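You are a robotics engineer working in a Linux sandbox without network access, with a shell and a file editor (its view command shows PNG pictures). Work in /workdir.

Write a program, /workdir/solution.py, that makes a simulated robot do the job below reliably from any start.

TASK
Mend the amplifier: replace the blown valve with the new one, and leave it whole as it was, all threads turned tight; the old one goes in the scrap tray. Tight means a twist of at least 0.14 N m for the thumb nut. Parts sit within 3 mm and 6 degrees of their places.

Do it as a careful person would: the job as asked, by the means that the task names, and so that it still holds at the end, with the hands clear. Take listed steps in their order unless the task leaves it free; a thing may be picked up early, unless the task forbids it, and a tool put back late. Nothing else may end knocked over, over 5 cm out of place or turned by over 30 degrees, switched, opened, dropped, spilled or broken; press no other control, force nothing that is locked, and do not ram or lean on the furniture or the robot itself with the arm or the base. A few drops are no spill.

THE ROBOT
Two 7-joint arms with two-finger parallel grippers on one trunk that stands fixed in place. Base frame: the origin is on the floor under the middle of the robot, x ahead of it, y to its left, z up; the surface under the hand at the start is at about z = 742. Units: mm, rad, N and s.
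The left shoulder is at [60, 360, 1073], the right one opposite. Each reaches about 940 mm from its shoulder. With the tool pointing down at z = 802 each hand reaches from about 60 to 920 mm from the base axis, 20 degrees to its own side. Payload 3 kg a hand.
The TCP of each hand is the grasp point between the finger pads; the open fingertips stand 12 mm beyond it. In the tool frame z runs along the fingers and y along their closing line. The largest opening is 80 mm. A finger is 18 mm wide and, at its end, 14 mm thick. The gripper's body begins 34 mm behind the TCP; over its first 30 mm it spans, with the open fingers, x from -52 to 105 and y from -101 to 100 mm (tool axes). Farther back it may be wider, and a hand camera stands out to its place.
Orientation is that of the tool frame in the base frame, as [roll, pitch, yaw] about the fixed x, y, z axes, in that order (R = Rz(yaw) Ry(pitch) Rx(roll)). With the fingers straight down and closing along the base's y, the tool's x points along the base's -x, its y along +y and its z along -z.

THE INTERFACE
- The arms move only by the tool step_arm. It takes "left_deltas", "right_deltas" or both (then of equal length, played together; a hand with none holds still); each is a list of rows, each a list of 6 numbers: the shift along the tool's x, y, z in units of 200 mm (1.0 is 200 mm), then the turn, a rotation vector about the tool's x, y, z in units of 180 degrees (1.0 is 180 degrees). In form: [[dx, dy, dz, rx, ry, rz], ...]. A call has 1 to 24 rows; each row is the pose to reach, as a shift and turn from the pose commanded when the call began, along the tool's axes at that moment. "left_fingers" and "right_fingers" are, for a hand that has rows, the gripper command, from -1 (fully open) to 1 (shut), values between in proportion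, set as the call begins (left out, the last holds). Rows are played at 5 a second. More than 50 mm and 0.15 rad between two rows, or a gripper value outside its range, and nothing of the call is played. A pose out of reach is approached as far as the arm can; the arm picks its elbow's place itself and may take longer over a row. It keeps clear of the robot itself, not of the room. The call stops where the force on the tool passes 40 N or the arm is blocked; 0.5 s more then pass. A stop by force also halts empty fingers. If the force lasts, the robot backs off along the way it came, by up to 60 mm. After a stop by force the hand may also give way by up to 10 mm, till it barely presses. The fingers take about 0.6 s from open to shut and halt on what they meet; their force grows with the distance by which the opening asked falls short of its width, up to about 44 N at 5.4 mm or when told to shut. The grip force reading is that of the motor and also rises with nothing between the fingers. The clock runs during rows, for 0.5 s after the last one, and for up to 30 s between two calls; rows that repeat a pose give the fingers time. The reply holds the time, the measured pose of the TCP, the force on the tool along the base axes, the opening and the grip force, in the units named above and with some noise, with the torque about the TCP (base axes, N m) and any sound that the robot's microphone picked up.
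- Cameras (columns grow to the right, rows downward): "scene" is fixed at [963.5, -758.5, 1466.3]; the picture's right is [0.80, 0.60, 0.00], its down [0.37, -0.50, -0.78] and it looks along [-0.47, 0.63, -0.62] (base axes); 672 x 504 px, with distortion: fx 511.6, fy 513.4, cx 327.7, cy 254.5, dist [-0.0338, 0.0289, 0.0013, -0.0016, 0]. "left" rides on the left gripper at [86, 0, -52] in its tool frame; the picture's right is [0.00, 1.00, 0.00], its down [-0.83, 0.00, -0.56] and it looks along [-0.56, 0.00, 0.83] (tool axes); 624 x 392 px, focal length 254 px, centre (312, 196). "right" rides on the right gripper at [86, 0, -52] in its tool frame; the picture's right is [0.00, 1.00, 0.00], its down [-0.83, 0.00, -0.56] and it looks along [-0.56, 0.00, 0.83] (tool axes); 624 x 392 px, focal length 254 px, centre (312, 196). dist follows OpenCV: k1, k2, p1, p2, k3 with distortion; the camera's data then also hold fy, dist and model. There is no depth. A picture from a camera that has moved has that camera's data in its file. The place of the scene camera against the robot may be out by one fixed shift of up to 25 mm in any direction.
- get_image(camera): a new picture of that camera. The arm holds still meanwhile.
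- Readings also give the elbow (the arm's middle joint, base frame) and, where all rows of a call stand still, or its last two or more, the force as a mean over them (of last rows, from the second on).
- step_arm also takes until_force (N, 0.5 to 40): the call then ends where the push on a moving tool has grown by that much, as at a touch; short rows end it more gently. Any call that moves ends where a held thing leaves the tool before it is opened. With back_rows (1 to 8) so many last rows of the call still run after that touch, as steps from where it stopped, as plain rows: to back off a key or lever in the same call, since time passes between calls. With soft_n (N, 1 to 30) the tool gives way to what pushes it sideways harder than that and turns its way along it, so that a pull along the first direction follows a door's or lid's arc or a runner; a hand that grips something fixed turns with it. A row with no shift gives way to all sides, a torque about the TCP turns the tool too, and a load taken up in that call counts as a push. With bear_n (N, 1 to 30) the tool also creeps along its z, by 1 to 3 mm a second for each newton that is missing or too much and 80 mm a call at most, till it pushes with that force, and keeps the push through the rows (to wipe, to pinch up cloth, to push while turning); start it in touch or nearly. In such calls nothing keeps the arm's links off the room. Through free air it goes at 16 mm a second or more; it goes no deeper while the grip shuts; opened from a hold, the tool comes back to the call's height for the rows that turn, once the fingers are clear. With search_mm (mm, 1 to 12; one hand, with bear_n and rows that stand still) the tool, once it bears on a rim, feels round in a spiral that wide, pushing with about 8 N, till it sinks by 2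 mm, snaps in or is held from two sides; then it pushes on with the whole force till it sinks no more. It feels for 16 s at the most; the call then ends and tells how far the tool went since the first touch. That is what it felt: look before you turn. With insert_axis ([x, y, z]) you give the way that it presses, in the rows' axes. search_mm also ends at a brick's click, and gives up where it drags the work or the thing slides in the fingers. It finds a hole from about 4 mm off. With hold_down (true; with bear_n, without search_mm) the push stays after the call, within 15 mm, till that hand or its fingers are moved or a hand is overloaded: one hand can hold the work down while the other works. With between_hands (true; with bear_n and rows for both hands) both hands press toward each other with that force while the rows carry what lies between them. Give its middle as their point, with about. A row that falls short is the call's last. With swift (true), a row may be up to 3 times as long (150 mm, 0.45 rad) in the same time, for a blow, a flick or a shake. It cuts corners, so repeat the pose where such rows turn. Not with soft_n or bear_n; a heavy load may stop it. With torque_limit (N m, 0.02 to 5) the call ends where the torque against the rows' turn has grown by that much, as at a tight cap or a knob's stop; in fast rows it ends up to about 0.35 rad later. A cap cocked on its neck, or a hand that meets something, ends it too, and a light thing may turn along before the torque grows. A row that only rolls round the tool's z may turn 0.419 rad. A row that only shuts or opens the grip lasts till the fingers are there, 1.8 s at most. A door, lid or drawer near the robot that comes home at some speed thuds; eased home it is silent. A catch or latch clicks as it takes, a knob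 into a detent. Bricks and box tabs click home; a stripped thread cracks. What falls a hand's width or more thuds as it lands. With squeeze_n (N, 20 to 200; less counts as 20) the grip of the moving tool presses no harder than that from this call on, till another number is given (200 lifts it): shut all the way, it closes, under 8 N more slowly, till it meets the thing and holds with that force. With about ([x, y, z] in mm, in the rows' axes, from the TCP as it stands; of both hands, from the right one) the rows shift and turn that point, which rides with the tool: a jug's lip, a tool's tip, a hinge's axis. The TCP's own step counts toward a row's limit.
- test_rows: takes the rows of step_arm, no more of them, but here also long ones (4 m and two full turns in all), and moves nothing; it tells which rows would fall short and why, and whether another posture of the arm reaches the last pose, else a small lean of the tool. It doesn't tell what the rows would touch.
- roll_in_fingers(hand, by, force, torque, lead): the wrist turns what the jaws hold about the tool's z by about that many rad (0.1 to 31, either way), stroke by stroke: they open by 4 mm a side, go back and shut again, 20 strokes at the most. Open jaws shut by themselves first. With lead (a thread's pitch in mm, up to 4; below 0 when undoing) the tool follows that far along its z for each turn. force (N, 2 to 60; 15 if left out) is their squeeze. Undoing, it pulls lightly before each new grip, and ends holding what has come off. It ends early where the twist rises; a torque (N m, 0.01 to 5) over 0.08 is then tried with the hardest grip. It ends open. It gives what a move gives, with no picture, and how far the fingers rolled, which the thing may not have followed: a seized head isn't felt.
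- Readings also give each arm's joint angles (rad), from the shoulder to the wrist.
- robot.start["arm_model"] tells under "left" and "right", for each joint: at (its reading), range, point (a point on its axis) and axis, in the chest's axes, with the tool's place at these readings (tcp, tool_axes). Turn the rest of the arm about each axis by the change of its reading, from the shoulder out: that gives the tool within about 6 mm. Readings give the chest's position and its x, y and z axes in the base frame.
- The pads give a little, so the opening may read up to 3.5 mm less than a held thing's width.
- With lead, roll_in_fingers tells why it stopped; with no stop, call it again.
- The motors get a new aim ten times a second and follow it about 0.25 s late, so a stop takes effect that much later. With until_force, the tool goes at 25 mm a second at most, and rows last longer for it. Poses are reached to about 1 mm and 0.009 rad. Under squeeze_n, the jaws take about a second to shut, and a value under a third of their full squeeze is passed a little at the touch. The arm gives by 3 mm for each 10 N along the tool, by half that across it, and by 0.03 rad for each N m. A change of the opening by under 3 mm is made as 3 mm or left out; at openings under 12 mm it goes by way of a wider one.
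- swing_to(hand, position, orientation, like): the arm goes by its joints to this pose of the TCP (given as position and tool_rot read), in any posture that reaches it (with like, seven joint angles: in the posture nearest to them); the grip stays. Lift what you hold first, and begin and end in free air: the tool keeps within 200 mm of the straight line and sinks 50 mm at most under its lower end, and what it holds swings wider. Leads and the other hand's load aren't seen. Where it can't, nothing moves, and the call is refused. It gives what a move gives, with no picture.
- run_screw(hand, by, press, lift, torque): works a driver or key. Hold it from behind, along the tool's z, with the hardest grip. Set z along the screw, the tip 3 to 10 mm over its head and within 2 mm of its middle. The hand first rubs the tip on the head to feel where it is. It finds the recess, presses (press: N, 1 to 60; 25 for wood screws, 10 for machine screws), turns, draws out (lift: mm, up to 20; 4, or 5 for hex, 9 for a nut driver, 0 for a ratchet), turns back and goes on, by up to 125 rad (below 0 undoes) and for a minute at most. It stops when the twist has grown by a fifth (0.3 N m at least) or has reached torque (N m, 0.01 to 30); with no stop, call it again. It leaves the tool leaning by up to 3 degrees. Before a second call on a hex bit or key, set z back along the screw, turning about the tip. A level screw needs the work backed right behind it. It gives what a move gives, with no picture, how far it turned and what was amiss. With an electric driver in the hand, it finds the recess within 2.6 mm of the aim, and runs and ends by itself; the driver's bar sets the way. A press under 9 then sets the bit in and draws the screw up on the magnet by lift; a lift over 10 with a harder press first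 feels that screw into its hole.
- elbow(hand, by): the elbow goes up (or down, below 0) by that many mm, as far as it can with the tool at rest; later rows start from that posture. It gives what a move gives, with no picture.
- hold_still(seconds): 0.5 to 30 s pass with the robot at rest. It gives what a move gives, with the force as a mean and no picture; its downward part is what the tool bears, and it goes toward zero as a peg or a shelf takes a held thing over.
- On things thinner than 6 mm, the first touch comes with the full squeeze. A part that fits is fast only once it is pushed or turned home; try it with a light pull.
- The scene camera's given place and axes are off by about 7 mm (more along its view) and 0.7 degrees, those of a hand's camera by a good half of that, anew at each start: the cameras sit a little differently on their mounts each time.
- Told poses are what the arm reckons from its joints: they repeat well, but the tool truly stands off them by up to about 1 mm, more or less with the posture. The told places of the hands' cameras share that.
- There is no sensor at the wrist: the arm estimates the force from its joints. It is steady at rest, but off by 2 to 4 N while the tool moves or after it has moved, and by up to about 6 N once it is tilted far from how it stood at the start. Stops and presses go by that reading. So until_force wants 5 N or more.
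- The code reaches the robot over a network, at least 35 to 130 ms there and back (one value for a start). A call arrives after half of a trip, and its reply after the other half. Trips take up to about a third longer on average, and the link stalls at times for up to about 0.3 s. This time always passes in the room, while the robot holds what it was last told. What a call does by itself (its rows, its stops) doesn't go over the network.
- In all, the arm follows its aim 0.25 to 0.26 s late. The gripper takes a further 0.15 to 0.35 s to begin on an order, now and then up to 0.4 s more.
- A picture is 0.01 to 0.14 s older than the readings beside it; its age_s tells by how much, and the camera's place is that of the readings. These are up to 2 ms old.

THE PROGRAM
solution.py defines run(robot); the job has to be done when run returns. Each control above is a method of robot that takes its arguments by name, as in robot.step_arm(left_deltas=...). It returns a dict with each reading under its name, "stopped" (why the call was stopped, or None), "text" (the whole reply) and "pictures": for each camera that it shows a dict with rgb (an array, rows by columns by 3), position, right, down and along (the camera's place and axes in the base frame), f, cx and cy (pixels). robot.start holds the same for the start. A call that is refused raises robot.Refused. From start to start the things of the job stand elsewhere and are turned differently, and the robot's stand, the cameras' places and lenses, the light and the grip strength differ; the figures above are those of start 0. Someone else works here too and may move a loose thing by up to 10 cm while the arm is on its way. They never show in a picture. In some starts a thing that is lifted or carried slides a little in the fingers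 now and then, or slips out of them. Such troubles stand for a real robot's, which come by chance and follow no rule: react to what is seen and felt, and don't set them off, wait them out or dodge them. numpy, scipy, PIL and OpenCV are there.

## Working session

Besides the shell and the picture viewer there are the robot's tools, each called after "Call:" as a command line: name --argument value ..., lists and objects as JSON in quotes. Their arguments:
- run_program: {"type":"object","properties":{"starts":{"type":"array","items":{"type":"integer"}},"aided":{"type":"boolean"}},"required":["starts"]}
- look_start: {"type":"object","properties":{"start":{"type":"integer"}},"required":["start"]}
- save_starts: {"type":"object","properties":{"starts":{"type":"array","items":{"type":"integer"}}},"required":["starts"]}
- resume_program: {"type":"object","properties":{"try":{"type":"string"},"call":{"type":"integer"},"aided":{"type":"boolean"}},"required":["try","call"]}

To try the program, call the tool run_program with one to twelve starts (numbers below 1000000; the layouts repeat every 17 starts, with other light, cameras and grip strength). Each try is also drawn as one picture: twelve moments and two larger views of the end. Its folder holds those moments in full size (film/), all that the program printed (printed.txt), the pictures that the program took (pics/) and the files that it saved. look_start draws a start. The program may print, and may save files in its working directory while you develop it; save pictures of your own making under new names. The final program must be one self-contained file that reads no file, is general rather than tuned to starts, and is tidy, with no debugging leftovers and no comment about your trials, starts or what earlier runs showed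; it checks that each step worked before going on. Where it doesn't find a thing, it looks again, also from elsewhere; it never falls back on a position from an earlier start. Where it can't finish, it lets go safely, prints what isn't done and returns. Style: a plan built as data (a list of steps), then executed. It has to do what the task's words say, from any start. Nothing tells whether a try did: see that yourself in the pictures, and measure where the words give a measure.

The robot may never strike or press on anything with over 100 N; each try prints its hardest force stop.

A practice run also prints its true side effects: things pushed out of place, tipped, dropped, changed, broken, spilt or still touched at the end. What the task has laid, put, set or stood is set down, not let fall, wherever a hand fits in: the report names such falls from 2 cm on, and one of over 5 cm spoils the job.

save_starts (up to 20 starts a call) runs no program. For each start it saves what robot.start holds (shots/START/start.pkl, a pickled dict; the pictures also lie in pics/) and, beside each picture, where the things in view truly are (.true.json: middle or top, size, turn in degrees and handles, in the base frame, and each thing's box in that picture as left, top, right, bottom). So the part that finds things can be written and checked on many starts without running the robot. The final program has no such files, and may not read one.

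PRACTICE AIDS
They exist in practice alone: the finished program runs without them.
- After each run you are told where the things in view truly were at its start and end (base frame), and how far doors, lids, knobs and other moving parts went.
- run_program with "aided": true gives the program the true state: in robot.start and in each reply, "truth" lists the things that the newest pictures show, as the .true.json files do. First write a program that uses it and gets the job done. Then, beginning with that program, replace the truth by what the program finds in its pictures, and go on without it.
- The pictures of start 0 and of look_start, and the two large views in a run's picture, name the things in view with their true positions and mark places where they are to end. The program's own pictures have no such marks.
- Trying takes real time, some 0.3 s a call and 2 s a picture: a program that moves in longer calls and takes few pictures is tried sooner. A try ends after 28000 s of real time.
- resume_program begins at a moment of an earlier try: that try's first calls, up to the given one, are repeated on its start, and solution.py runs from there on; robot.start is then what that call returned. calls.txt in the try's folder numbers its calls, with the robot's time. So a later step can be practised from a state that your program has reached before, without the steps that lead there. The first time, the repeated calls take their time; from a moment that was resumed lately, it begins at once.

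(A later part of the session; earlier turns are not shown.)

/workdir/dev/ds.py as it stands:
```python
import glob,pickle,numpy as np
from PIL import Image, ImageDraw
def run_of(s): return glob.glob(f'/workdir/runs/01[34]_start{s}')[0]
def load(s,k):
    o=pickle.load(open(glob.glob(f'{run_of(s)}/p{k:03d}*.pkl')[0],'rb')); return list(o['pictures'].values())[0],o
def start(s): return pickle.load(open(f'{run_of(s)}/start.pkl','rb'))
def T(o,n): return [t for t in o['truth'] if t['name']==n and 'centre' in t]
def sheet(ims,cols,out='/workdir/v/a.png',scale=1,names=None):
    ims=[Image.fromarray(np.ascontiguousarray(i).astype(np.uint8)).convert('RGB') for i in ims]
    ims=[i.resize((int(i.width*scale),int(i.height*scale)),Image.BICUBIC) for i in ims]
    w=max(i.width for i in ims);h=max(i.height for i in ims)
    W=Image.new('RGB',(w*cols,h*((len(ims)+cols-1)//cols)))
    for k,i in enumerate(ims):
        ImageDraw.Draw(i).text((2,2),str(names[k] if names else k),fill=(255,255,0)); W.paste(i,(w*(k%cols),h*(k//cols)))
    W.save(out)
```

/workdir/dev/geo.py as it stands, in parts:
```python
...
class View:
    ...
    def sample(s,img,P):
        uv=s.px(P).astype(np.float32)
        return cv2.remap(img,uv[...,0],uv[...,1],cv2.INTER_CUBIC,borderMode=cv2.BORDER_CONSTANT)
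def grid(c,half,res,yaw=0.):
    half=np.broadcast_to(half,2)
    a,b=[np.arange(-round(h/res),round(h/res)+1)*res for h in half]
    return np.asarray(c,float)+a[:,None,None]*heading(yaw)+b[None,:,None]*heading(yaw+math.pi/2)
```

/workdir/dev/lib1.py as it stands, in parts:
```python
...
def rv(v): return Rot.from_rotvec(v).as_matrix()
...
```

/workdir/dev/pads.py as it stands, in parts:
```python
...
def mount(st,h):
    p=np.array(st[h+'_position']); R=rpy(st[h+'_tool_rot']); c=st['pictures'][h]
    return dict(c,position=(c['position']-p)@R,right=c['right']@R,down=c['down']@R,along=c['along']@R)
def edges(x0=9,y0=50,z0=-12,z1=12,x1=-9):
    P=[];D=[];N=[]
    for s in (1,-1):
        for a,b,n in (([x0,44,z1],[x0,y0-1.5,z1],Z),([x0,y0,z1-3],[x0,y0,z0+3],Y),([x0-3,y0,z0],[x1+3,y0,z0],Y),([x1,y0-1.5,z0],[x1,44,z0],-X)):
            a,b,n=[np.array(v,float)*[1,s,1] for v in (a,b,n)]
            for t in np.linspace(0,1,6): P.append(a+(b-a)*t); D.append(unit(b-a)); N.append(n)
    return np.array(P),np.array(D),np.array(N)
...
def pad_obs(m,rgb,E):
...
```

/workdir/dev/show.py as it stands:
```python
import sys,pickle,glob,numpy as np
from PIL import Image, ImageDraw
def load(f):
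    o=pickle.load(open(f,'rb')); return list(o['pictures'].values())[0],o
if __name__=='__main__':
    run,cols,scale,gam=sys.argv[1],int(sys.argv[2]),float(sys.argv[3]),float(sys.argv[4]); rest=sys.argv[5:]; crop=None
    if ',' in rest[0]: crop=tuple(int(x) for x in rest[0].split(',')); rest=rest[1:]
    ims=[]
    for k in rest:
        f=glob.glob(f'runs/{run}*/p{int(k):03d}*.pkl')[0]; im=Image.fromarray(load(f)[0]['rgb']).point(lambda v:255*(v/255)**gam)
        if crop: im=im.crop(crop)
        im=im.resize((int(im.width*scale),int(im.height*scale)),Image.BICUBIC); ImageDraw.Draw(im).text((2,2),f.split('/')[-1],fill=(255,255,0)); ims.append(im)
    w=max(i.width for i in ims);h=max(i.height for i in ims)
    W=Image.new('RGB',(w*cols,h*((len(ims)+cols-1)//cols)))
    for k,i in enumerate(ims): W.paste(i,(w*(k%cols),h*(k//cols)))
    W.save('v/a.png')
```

Call:
run_program --starts '[11]'

```text
start 11: the program ran to its end; ended at 30 s after 31 calls; force stops 0; side effects: none; picture: runs/015_start11/film.png
truly, at the start (base frame, mm): valve amplifier middle [718.0, -27.0, 817.0], turned -104.0 degrees; valve cage middle [713.0, -79.0, 856.0], turned -104.0 degrees; new valve middle [474.0, -418.0, 765.0], turned 144.0 degrees; thumb nut middle [727.0, -19.0, 893.0], turned -104.0 degrees; thumb nut middle [698.0, -140.0, 893.0], turned -104.0 degrees; blown valve middle [713.0, -79.0, 842.0], turned -104.0 degrees; scrap tray top [378.0, -432.0, 754.0], turned -105.0 degrees; scrap tray middle [378.0, -432.0, 762.0], turned -105.0 degrees; polish bottle middle [370.0, -180.0, 792.0], turned -90.0 degrees; fret oil bottle middle [301.0, -180.0, 783.0], turned -90.0 degrees; plywood job board middle [422.0, -476.0, 754.0], turned -95.0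 degrees; pick tin middle [378.0, -105.0, 770.0], turned -90.0 degrees; wax jar middle [301.0, -105.0, 765.0], turned -90.0 degrees; orange duster middle [520.0, -118.0, 762.0], its own corners [[569.0, -86.0, 741.0], [595.0, -158.0, 743.0], [475.0, -88.0, 771.0], [455.0, -45.0, 741.0]], 20% lying open
truly, at the end (base frame, mm): valve amplifier middle [718.0, -27.0, 817.0], turned -104.0 degrees; valve cage middle [713.0, -79.0, 856.0], turned -104.0 degrees; new valve middle [474.0, -418.0, 765.0], turned 144.0 degrees; thumb nut middle [727.0, -19.0, 893.0], turned -104.0 degrees; thumb nut middle [698.0, -140.0, 893.0], turned -104.0 degrees; blown valve middle [713.0, -79.0, 842.0], turned -104.0 degrees; scrap tray top [378.0, -432.0, 754.0], turned -105.0 degrees; plywood job board middle [422.0, -476.0, 754.0], turned -95.0 degrees; scrap tray middle [378.0, -432.0, 762.0], turned -105.0 degrees; maple caddy middle [435.0, -858.0, 753.0], turned -90.0 degrees; leaflet middle [799.0, -480.0, 873.0], turned -90.0 degrees
start cmd-read [0. 0. 0.] later [0.1 0.  0. ] mount [ 88.8   -0.52 -50.2 ] [ 88.7   -0.42 -50.3 ] rot [0. 0. 0.] [0. 0. 0.] 0.021
[500, -300, 1100] 0 cmd-read [ 1.1  1.1 -0.9] later [ 0.2  0.5 -0.2] mount [ 88.3   -0.22 -50.08] [ 88.6   -0.52 -50.1 ] rot [-0.02 -0.11  0.02] [-0.    0.11  0.  ] 0.042
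[500, -300, 1100] 1.2 cmd-read [ 0.   0.4 -0.6] later [-0.1  0.   0. ] mount [ 89.32  -0.64 -50.22] [ 89.32  -0.64 -50.22] rot [ 0.02  0.11 -0.03] [0. 0. 0.] 0.019
[500, -300, 1100] -1.2 cmd-read [0.1 0.  0.3] later [ 0.1 -0.3  0.1] mount [ 88.14  -0.51 -50.18] [ 88.05  -0.25 -50.48] rot [-0.03 -0.11  0.26] [ 0.07  0.   -0.23] 0.016
[700, -150, 1050] -1.2 cmd-read [ 0.3 -0.6 -0.1] later [ 0.4 -0.5  0. ] mount [ 88.7   -0.15 -50.18] [ 88.31  -0.31 -50.58] rot [ 0.21 -0.11  0.03] [-0.23 -0.   -0.  ] 0.031
[700, -150, 1050] 0 cmd-read [ 0.1  0.1 -0.4] later [0.  0.1 0. ] mount [ 88.8   -0.3  -50.18] [ 88.8   -0.38 -50.28] rot [ 0.02 -0.11 -0.21] [0.   0.   0.11] 0.023
[700, -150, 1050] 1.5 cmd-read [ 0.   0.  -0.2] later [0.  0.1 0.3] mount [ 88.88  -0.1  -50.3 ] [ 89.3   -0.17 -50.02] rot [-0.21  0.   -0.26] [-0.    0.11  0.29] 0.039
[400, -600, 1000] 0 cmd-read [ 0.   0.4 -0.2] later [0. 0. 0.] mount [ 88.6   -0.52 -50.18] [ 88.5   -0.33 -50.08] rot [-0.15 -0.11 -0.03] [-0.    0.   -0.06] 0.032
```

```bash
cd /workdir/dev; cat > b4.py <<'E'
from ds import *; from pads import *; from feat import DOTS
from scipy.sparse import lil_matrix
import time
x=pickle.load(open('fix.pkl','rb')); obs=pickle.load(open('obs.pkl','rb'))
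side=['right' if 'right' in glob.glob(run_of(s)+'/p004*')[0] else 'left' for s in range(17)]
obs=[o for o in obs if not(o[1]==1 and side[o[0]]=='right')]
pics={(s,k):load(s,k)[0] for s in range(17) for k in (1,4,5,6)}
M=[mount(start(s),side[s]) for s in range(17)]
g=np.array([9,49,-4.5,10.5,-9.]); tr=[T(start(s),'valve cage')[0] for s in range(17)]
X0=np.r_[x[:5],904,g,x[5:]]
for it in range(2):
    po=[]; t0=time.time()
    for s in range(17):
        b,sc,uv,n,ok=pad_obs(M[s],start(s)['pictures'][side[s]]['rgb'],edges(*X0[6:11])); po.append((uv,n,ok))
        if it: print(s,b,round(sc,2),ok.sum(),X0[11+9*s:17+9*s])
    print(time.time()-t0)
    tiny=np.zeros((1,1,3))
    def res(x):
        g=x[:6]; Mo=np.array(list(DOTS/12.6*g[0]+Z*g[5])+[[-g[1],0,g[2]],[g[1],0,g[2]],[0,g[3],g[4]]]); r=[]; V={}
        for s,k,i,uv in obs:
            a=x[11+9*s:20+9*s]
            if (s,k) not in V: V[s,k]=View(dict(pics[s,k],rgb=tiny),a[:6]*[1,1,1,.01,.01,.01])
            r+=list((V[s,k].px(rv(Z*a[8])@Mo[i]+[a[6],a[7],0])-uv)/.3)
        P=edges(*x[6:11])[0]
        for s in range(17):
            a=x[11+9*s:17+9*s]; v=View(dict(M[s],rgb=tiny),a*[1,1,1,.01,.01,.01]); uv,n,ok=po[s]
            r+=list(((v.px(P)-uv)*n).sum(1)*ok/.4)+list(a/[4,4,4,.7,.7,.7])
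        return np.array(r+[(x[5]-904)/.1])
    N=len(obs)*2; S=lil_matrix((N+17*54+1,len(X0))); S[:,:11]=1
    for n,(s,k,i,uv) in enumerate(obs): S[2*n:2*n+2,11+9*s:20+9*s]=1
    for s in range(17): S[N+54*s:N+54*s+54,11+9*s:17+9*s]=1
    o=least_squares(res,X0,jac_sparsity=S,x_scale='jac',loss='soft_l1',tr_options=dict(atol=1e-12,btol=1e-12),max_nfev=40); X0=o.x
    print(X0[:11]); pr=o.fun[N:-1].reshape(17,54)[:,:48]*.4; print('pad rms',np.sqrt((pr**2).mean(1)))
for s in range(17):
    a=X0[11+9*s:20+9*s]; print(s,'err',a[6:8]-tr[s]['centre'][:2],round(math.degrees(a[8])-tr[s]['yaw'],2),'d vs amp only',a[:6]-x[5+9*s:11+9*s])
print(X0[11:].reshape(17,9).mean(0),X0[11:].reshape(17,9).std(0))
pickle.dump(X0,open('fix2.pkl','wb'))
E
python3 b4.py
```

```text
1.740117073059082
[ 13.08  62.37 899.85 -32.89 795.44 904.     7.31  50.84  -3.53  11.01 -12.56]
pad rms [0.29 0.28 0.19 0.36 0.29 0.4  0.31 0.23 0.33 0.37 0.2  0.33 0.23 0.38 0.57 0.27 0.28]
0 [ 5.   -2.75  2.  ] 0.6 48 [ 5.43 -2.19  2.14  0.23 -0.08  0.37]
1 [-6.5  -1.75 -7.25] 0.6 48 [-5.1  -0.91 -7.16  0.28 -1.1   0.44]
2 [3.   0.75 2.  ] 0.6 48 [ 2.5   1.95  1.92  0.78  0.59 -0.15]
3 [-4.5  -2.25 -1.25] 0.6 48 [-5.83 -4.09 -0.53 -1.91  0.79 -0.28]
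4 [-1.   -2.25  4.75] 0.6 48 [-0.97 -0.9   4.78  1.04 -0.04 -0.46]
5 [-4.5  -0.5  -8.75] 0.54 48 [-5.41  2.6  -9.71  2.88  0.36 -1.57]
6 [-0.75  0.5  -4.  ] 0.6 48 [-1.64  0.07 -2.95 -1.12  0.52 -0.32]
7 [ 0.75  3.   -0.75] 0.56 45 [ 2.67  3.24  0.08 -0.34 -1.41  0.96]
8 [-4.    0.   -0.75] 0.6 48 [-3.65 -0.57 -0.23 -0.74  0.06  0.7 ]
9 [ 3.5  -6.    1.75] 0.6 48 [ 2.97 -5.29  2.06  0.46  0.13 -0.73]
10 [-0.75 -2.75 -1.5 ] 0.59 48 [-0.26 -1.73 -1.82  1.04  0.04  0.27]
11 [-3.    6.75 -4.75] 0.59 46 [-2.64  7.31 -4.81  0.24 -0.14  0.18]
12 [-3.   -0.75 -4.  ] 0.6 48 [-1.75  0.74 -3.83  0.92 -0.98  0.32]
13 [-2.25  1.    8.25] 0.6 48 [-2.65  1.8   8.5   0.53  0.36 -0.27]
14 [-2.25  4.25 -9.5 ] 0.58 48 [-3.22  4.6  -8.77  0.03  0.42 -1.26]
15 [-0.25 -0.5   0.5 ] 0.6 48 [ 0.07 -0.27  0.79 -0.04 -0.3   0.02]
16 [-0.25 -0.5  -8.25] 0.6 48 [-0.28 -0.78 -7.29 -0.67 -0.24 -0.53]
1.7926886081695557
[ 13.08  62.39 899.85 -32.9  795.41 904.     7.14  50.97  -3.42  11.14 -12.73]
pad rms [0.29 0.25 0.2  0.37 0.27 0.42 0.3  0.2  0.33 0.36 0.21 0.36 0.24 0.36 0.56 0.27 0.28]
0 err [-1.57 -0.18] 0.02 d vs amp only [ 2.22  0.97  0.18  0.41 -0.65  0.62]
1 err [-1.07  0.11] -0.22 d vs amp only [ 0.64 -0.65 -0.38 -0.24 -0.23  0.06]
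2 err [-0.66 -0.51] 0.63 d vs amp only [-1.19  0.66 -0.67  0.49  0.46 -0.38]
3 err [ 0.93 -0.02] 0.61 d vs amp only [ 0.97 -2.68 -0.05 -1.43 -0.32  0.04]
4 err [-0.96  0.17] 0.28 d vs amp only [-0.41  1.51 -0.49  0.93  0.15 -0.02]
5 err [-0.47 -0.14] -0.34 d vs amp only [-0.12  4.75 -2.42  2.98  0.4  -0.52]
6 err [0.03 0.53] -0.33 d vs amp only [ 0.48 -2.23 -0.23 -1.16 -0.06 -0.09]
7 err [-0.32  0.29] -0.54 d vs amp only [ 2.66 -1.21 -0.01 -0.69 -1.29  0.89]
8 err [-0.56 -0.69] -0.01 d vs amp only [ 2.22 -1.05 -0.17 -0.58 -0.56  0.19]
9 err [-1.3  -0.13] 0.08 d vs amp only [-0.63  0.59 -0.39  0.44  0.27 -0.59]
10 err [ 1.55 -1.01] -0.14 d vs amp only [-0.4   0.72 -2.52  0.95  0.02 -0.32]
11 err [-0.22 -1.14] 0.01 d vs amp only [ 0.15 -0.23 -0.85  0.01 -0.1  -0.14]
12 err [0.16 0.39] -0.11 d vs amp only [ 0.7   0.25 -0.95  0.31 -0.35  0.52]
13 err [-0.92 -0.66] -0.2 d vs amp only [-1.3   0.1   0.13  0.1   0.57 -0.3 ]
14 err [0.68 0.68] -0.13 d vs amp only [-2.17 -1.3  -1.14 -0.54  1.   -0.89]
15 err [-0.64  0.44] 0.55 d vs amp only [-0.81  0.51 -0.05  0.28  0.22  0.02]
16 err [0.97 1.45] 0.08 d vs amp only [-0.27 -1.86 -1.07 -0.79  0.03 -0.57]
[ -1.2    0.31  -1.62   0.21  -0.04  -0.15 767.74  49.74  -1.55] [  3.11   3.     4.81   1.03   0.58   0.63  36.36 129.32   0.41]
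```

```bash
cd /workdir; ls runs/009_start6/*.pkl runs/010_start6/*.pkl runs/011_start6/*.pkl runs/012_start6/*.pkl | sed 's/runs\///' | tr '\n' ' '; python3 dev/show.py 009_start6 4 0.75 0.8 $(seq 0 15)
```

```text
009_start6/p000_left_nutheld.pkl 009_start6/p001_left_park.pkl 009_start6/p002_left_park.pkl 009_start6/p003_left_parked.pkl 009_start6/p004_left_nutheld.pkl 009_start6/p005_left_park.pkl 009_start6/p006_left_park.pkl 009_start6/p007_left_parked.pkl 009_start6/p008_left_cage.pkl 009_start6/p009_left_cagegrip.pkl 009_start6/p010_left_cageup.pkl 009_start6/p011_left_cageup.pkl 009_start6/p012_left_cageparked.pkl 009_start6/p013_left_valve.pkl 009_start6/p014_left_valve.pkl 009_start6/p015_left_valve.pkl 009_start6/p016_left_valvegrip.pkl 009_start6/p017_left_pull.pkl 009_start6/p018_left_pull.pkl 009_start6/p019_left_pull.pkl 009_start6/p020_left_pull.pkl 009_start6/p021_left_pull.pkl 009_start6/p022_left_pull.pkl 009_start6/p023_left_pull.pkl 009_start6/p024_left_pull.pkl 009_start6/p025_left_socket.pkl 009_start6/p026_left_socket.pkl 010_start6/p000_left_.pkl 010_start6/p001_left_.pkl 010_start6/p002_left_.pkl 010_start6/p003_left_.pkl 010_start6/p004_left_.pkl 010_start6/p005_left_.pkl 010_start6/p006_left_.pkl 010_start6/p007_left_.pkl 010_start6/p008_left_.pkl 011_start6/p000_left_old.pkl 011_start6/p001_right_old.pkl 011_start6/p002_scene_.pkl 011_start6/p003_right_old.pkl 011_start6/p004_right_oldheld.pkl 011_start6/p005_right_tray.pkl 011_start6/p006_right_tray.pkl 011_start6/p007_right_new.pkl 011_start6/p008_right_new.pkl 012_start6/p000_left_.pkl 012_start6/p001_left_.pkl 012_start6/p002_left_.pkl 012_start6/p003_left_.pkl 012_start6/p004_left_.pkl 012_start6/p005_left_.pkl 012_start6/p006_left_.pkl 012_start6/p007_left_.pkl 012_start6/p008_left_.pkl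 012_start6/p009_left_.pkl 012_start6/p010_left_.pkl 012_start6/p011_left_.pkl 012_start6/p012_left_.pkl 012_start6/p013_left_.pkl 012_start6/p014_left_.pkl 
```

View /workdir/v/a.png

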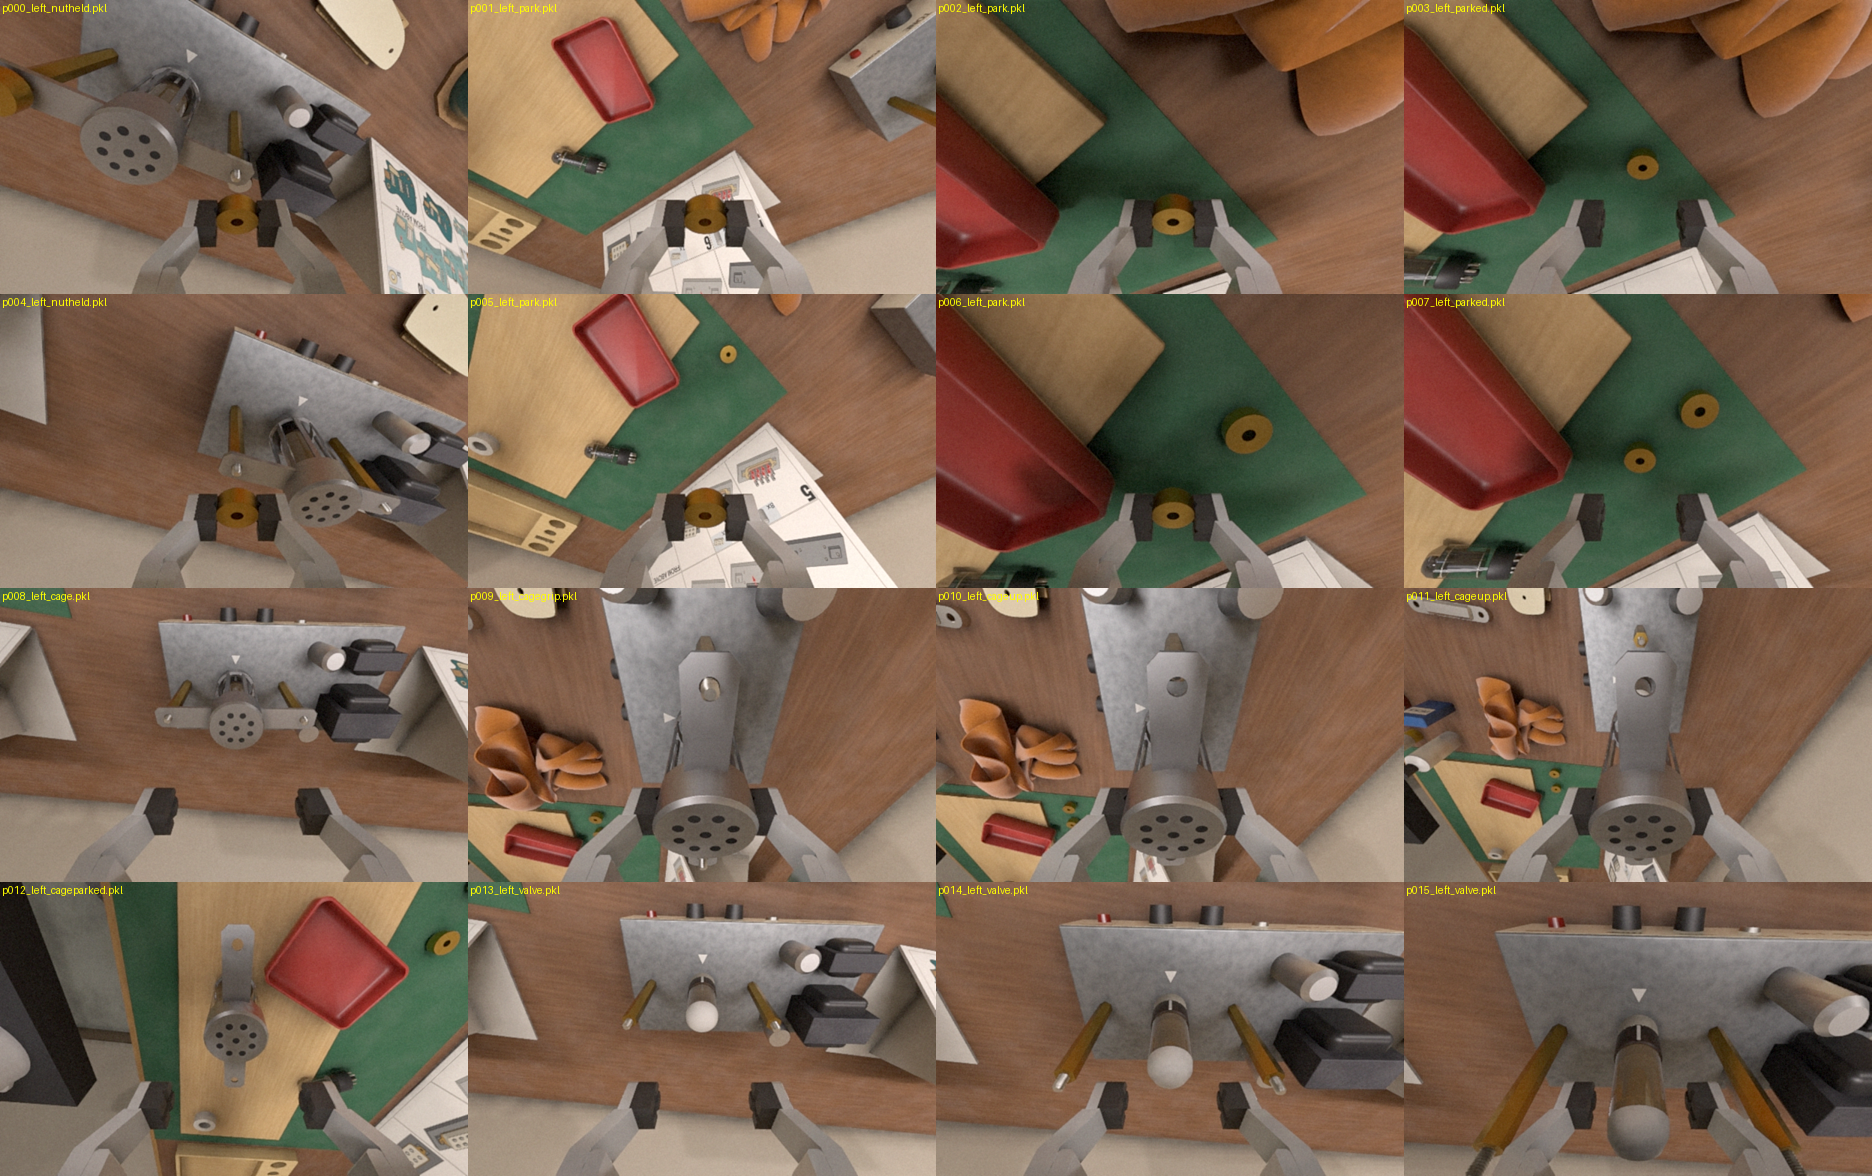

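```bash
cd /workdir/dev; cat > m1.py <<'E'
from ds import *; from geo import *
ims=[];S=(0,1,5,7,9,10,13,16)
for s in S:
    G=grid([560,-130,742],(380,760),1.6)[::-1,::-1]; best=np.full(G.shape[:2],-1.); out=np.zeros(G.shape)
    for k in (0,1,2,3):
        v=View(load(s,k)[0]); uv=v.px(G); ok=(uv[...,0]>1)&(uv[...,0]<622)&(uv[...,1]>1)&(uv[...,1]<262)
        w=np.where(ok,1e3/np.linalg.norm(G-v.p,axis=-1),-1); m=w>best; out[m]=v.sample(v.rgb,G)[m]; best=np.maximum(best,w)
    ims.append(np.clip(out,0,255))
sheet(ims,2,names=S,scale=.9)
E
python3 m1.py
```

```text
(no output)
```

View /workdir/v/a.png

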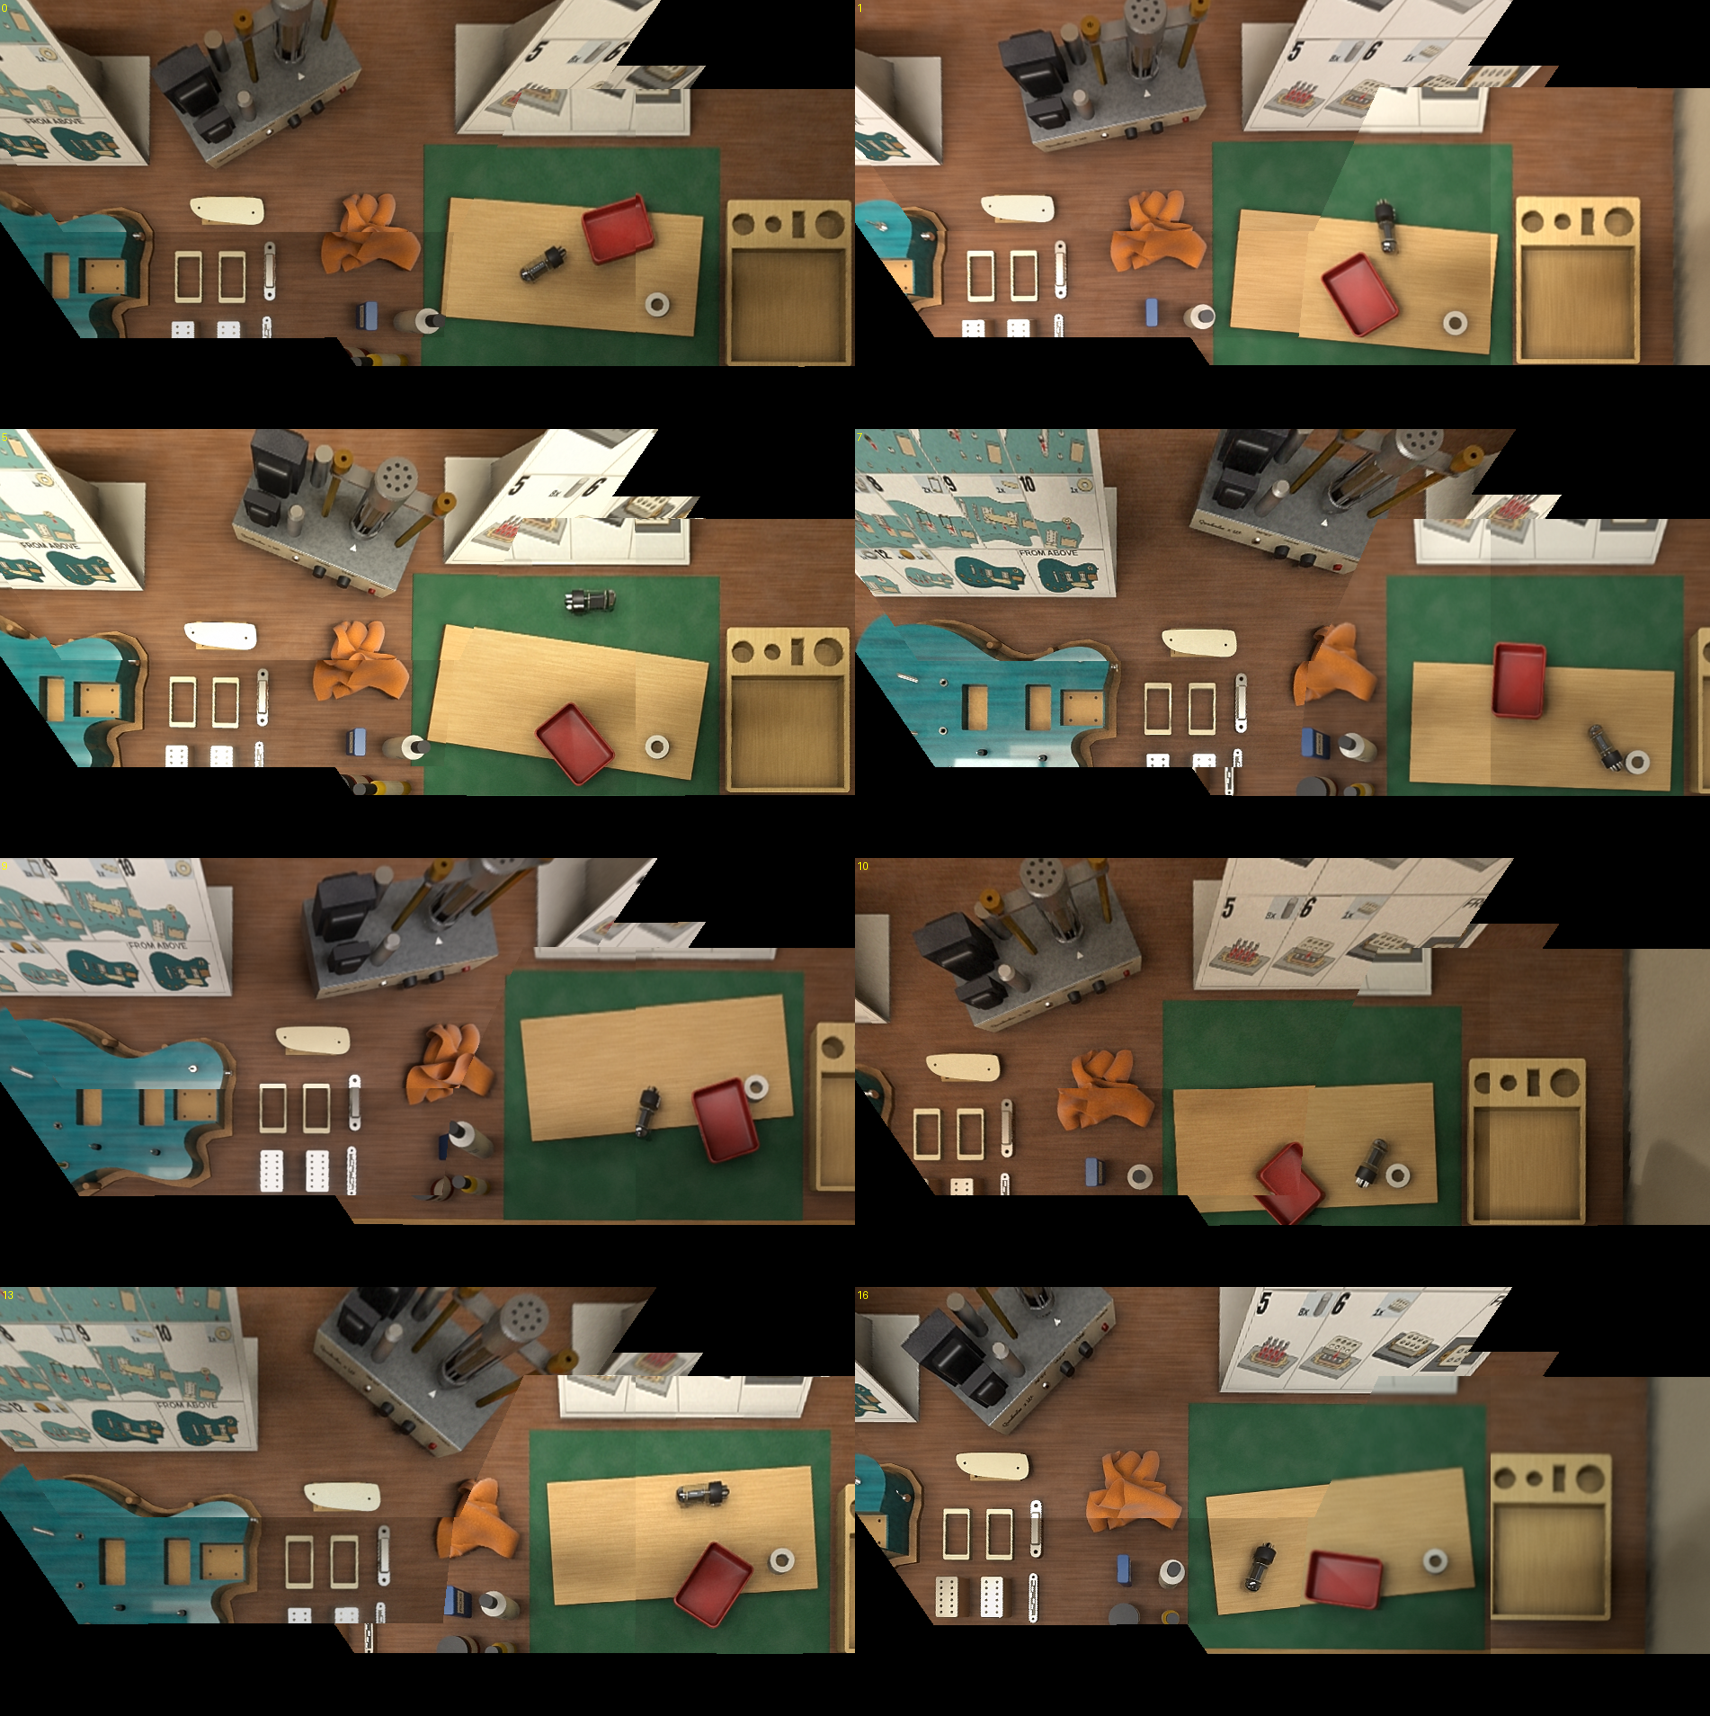

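```bash
cd /workdir/dev; cat > c1.py <<'E'
from ds import *; from geo import *
import matplotlib; matplotlib.use('Agg')
E
python3 -c "import matplotlib" 2>&1; cat > c1.py <<'E'
from ds import *; from geo import *
R={}
for s in range(17):
    st=start(s); cg=T(st,'valve cage')[0]; c=np.array(cg['centre'])*[1,1,0]; Rz=rv(Z*math.radians(cg['yaw']))
    th={}
    for k in range(4):
        for t in load(s,k)[1]['truth']:
            if 'centre' in t: th[t['name']]=t
    b=np.array(th['plywood job board']['centre']); pb=np.array(th['polish bottle']['centre']); by=rv(Z*math.radians(th['plywood job board']['yaw']))
    pts=dict(tray=[np.array(th['scrap tray']['centre'])+[a,d,-8] for a in(-15,15) for d in (-15,15)],board=[b+by@[a,d,-4] for a in(-200,-100,0,100,200) for d in(-80,0,80)],
      mat=[np.array([pb[0]+a,pb[1]-d,742]) for a in (-80,300) for d in (80,200,300,400,550)],table=[np.array([pb[0]+a,pb[1]+d,740]) for a in (0,60,120,180) for d in (190,)],
      cloth=[np.array(th['orange duster']['centre'])+[a,d,0] for a in(-15,0,15) for d in (-15,0,15)],chassis=[c+Rz@[a,-55,796] for a in (-40,0,40,70)],nut=[c+Rz@[a,0,900]+Rz@[0,0,-6] for a in (-62,62)],post=[c+Rz@[a,0,z] for a in (-62,62) for z in (830,850)],trafo=[c+Rz@[-150,25,860]])
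    for k in range(4):
        v=View(load(s,k)[0]); im=cv2.GaussianBlur(v.rgb,(0,0),1)
        for n,P in pts.items():
            uv=v.px(np.array(P)); ok=(uv[:,0]>2)&(uv[:,0]<620)&(uv[:,1]>2)&(uv[:,1]<262)
            if ok.sum()*2<len(P): continue
            q=np.log(im[uv[ok,1].round().astype(int),uv[ok,0].round().astype(int)]+4)
            R.setdefault(n,[]).append(np.median(np.c_[q[:,0]-q[:,1],q[:,1]-q[:,2],np.exp(q.mean(1))],0))
        q=np.log(np.r_[im[365:380,75:95],im[365:380,529:549]].reshape(-1,3)+4); R.setdefault('finger',[]).append(np.median(np.c_[q[:,0]-q[:,1],q[:,1]-q[:,2],np.exp(q.mean(1))],0))
for n,a in R.items(): a=np.array(a); print(n,len(a),*[np.percentile(a[:,i],[0,10,50,90,100]) for i in range(3)])
E
python3 c1.py
```

```text
Traceback (most recent call last):
  File "<string>", line 1, in <module>
    import matplotlib
ModuleNotFoundError: No module named 'matplotlib'Traceback (most recent call last):
  File "/workdir/dev/c1.py", line 12, in <module>
    cloth=[np.array(th['orange duster']['centre'])+[a,d,0] for a in(-15,0,15) for d in (-15,0,15)],chassis=[c+Rz@[a,-55,796] for a in (-40,0,40,70)],nut=[c+Rz@[a,0,900]+Rz@[0,0,-6] for a in (-62,62)],post=[c+Rz@[a,0,z] for a in (-62,62) for z in (830,850)],trafo=[c+Rz@[-150,25,860]])
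                    ~~^^^^^^^^^^^^^^^^^
KeyError: 'orange duster'
```

```bash
cd /workdir/dev; sed -i "s/np.array(th\['orange duster'\]\['centre'\])/(pb+[150,62,-30])/" c1.py; python3 c1.py
```

```text
tray 44 [0.58 0.74 0.98 1.11 1.19] [0.05 0.08 0.13 0.19 0.24] [ 68.69  72.75  85.42 114.29 136.04]
board 40 [0.16 0.19 0.23 0.26 0.32] [0.36 0.39 0.43 0.49 0.52] [109.63 124.08 140.09 171.51 188.02]
mat 37 [-0.55 -0.51 -0.47 -0.43 -0.39] [0.29 0.33 0.37 0.42 0.45] [ 52.24  60.59  69.72  88.5  100.93]
table 36 [0.29 0.31 0.35 0.4  0.44] [0.25 0.27 0.32 0.4  0.53] [ 74.11  77.52  92.39 113.1  131.35]
cloth 43 [0.44 0.48 0.52 0.59 0.66] [0.52 0.57 0.71 0.8  0.89] [ 68.97  79.71  99.66 126.94 148.07]
finger 68 [-0.01  0.01  0.05  0.1   0.15] [0.03 0.07 0.12 0.17 0.2 ] [ 64.28  78.6   95.15 123.8  144.38]
chassis 51 [-0.04 -0.02  0.01  0.07  0.09] [-0.01  0.01  0.06  0.11  0.15] [ 80.28  90.16 110.63 135.72 148.96]
nut 17 [0.24 0.32 0.37 0.42 0.47] [0.33 0.77 1.06 1.17 1.25] [45.1  47.06 64.4  78.36 83.32]
post 18 [0.07 0.11 0.28 0.34 0.37] [0.12 0.21 0.82 1.   1.09] [32.55 39.69 52.71 78.04 88.21]
trafo 17 [-0.    0.01  0.04  0.11  0.13] [-0.05 -0.05  0.    0.05  0.06] [54.14 58.67 65.45 81.2  84.03]
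```

```bash
cd /workdir/dev; cat > m2.py <<'E'
from ds import *; from pads import *
E=edges(7.14,50.97,-3.42,11.14,-12.73)
FIX={}
for s in range(17):
    st=start(s)
    for h in ('left','right'): FIX[s,h]=np.r_[pad_obs(mount(st,h),st['pictures'][h]['rgb'],E)[0],0,0,0]
pickle.dump(FIX,open('padfix.pkl','wb'))
ims=[];names=[]
for s in range(17):
    c=np.array(T(start(s),'new valve')[0]['centre'])
    for k in (0,7):
        v=View(load(s,k)[0],FIX[s,'right']); ims.append(np.clip(v.sample(v.rgb,grid(c,62,.5))*1.2,0,255)); names.append(f'{s} z{c[2]}')
sheet(ims,7,names=names)
E
python3 m2.py
```

```text
(no output)
```

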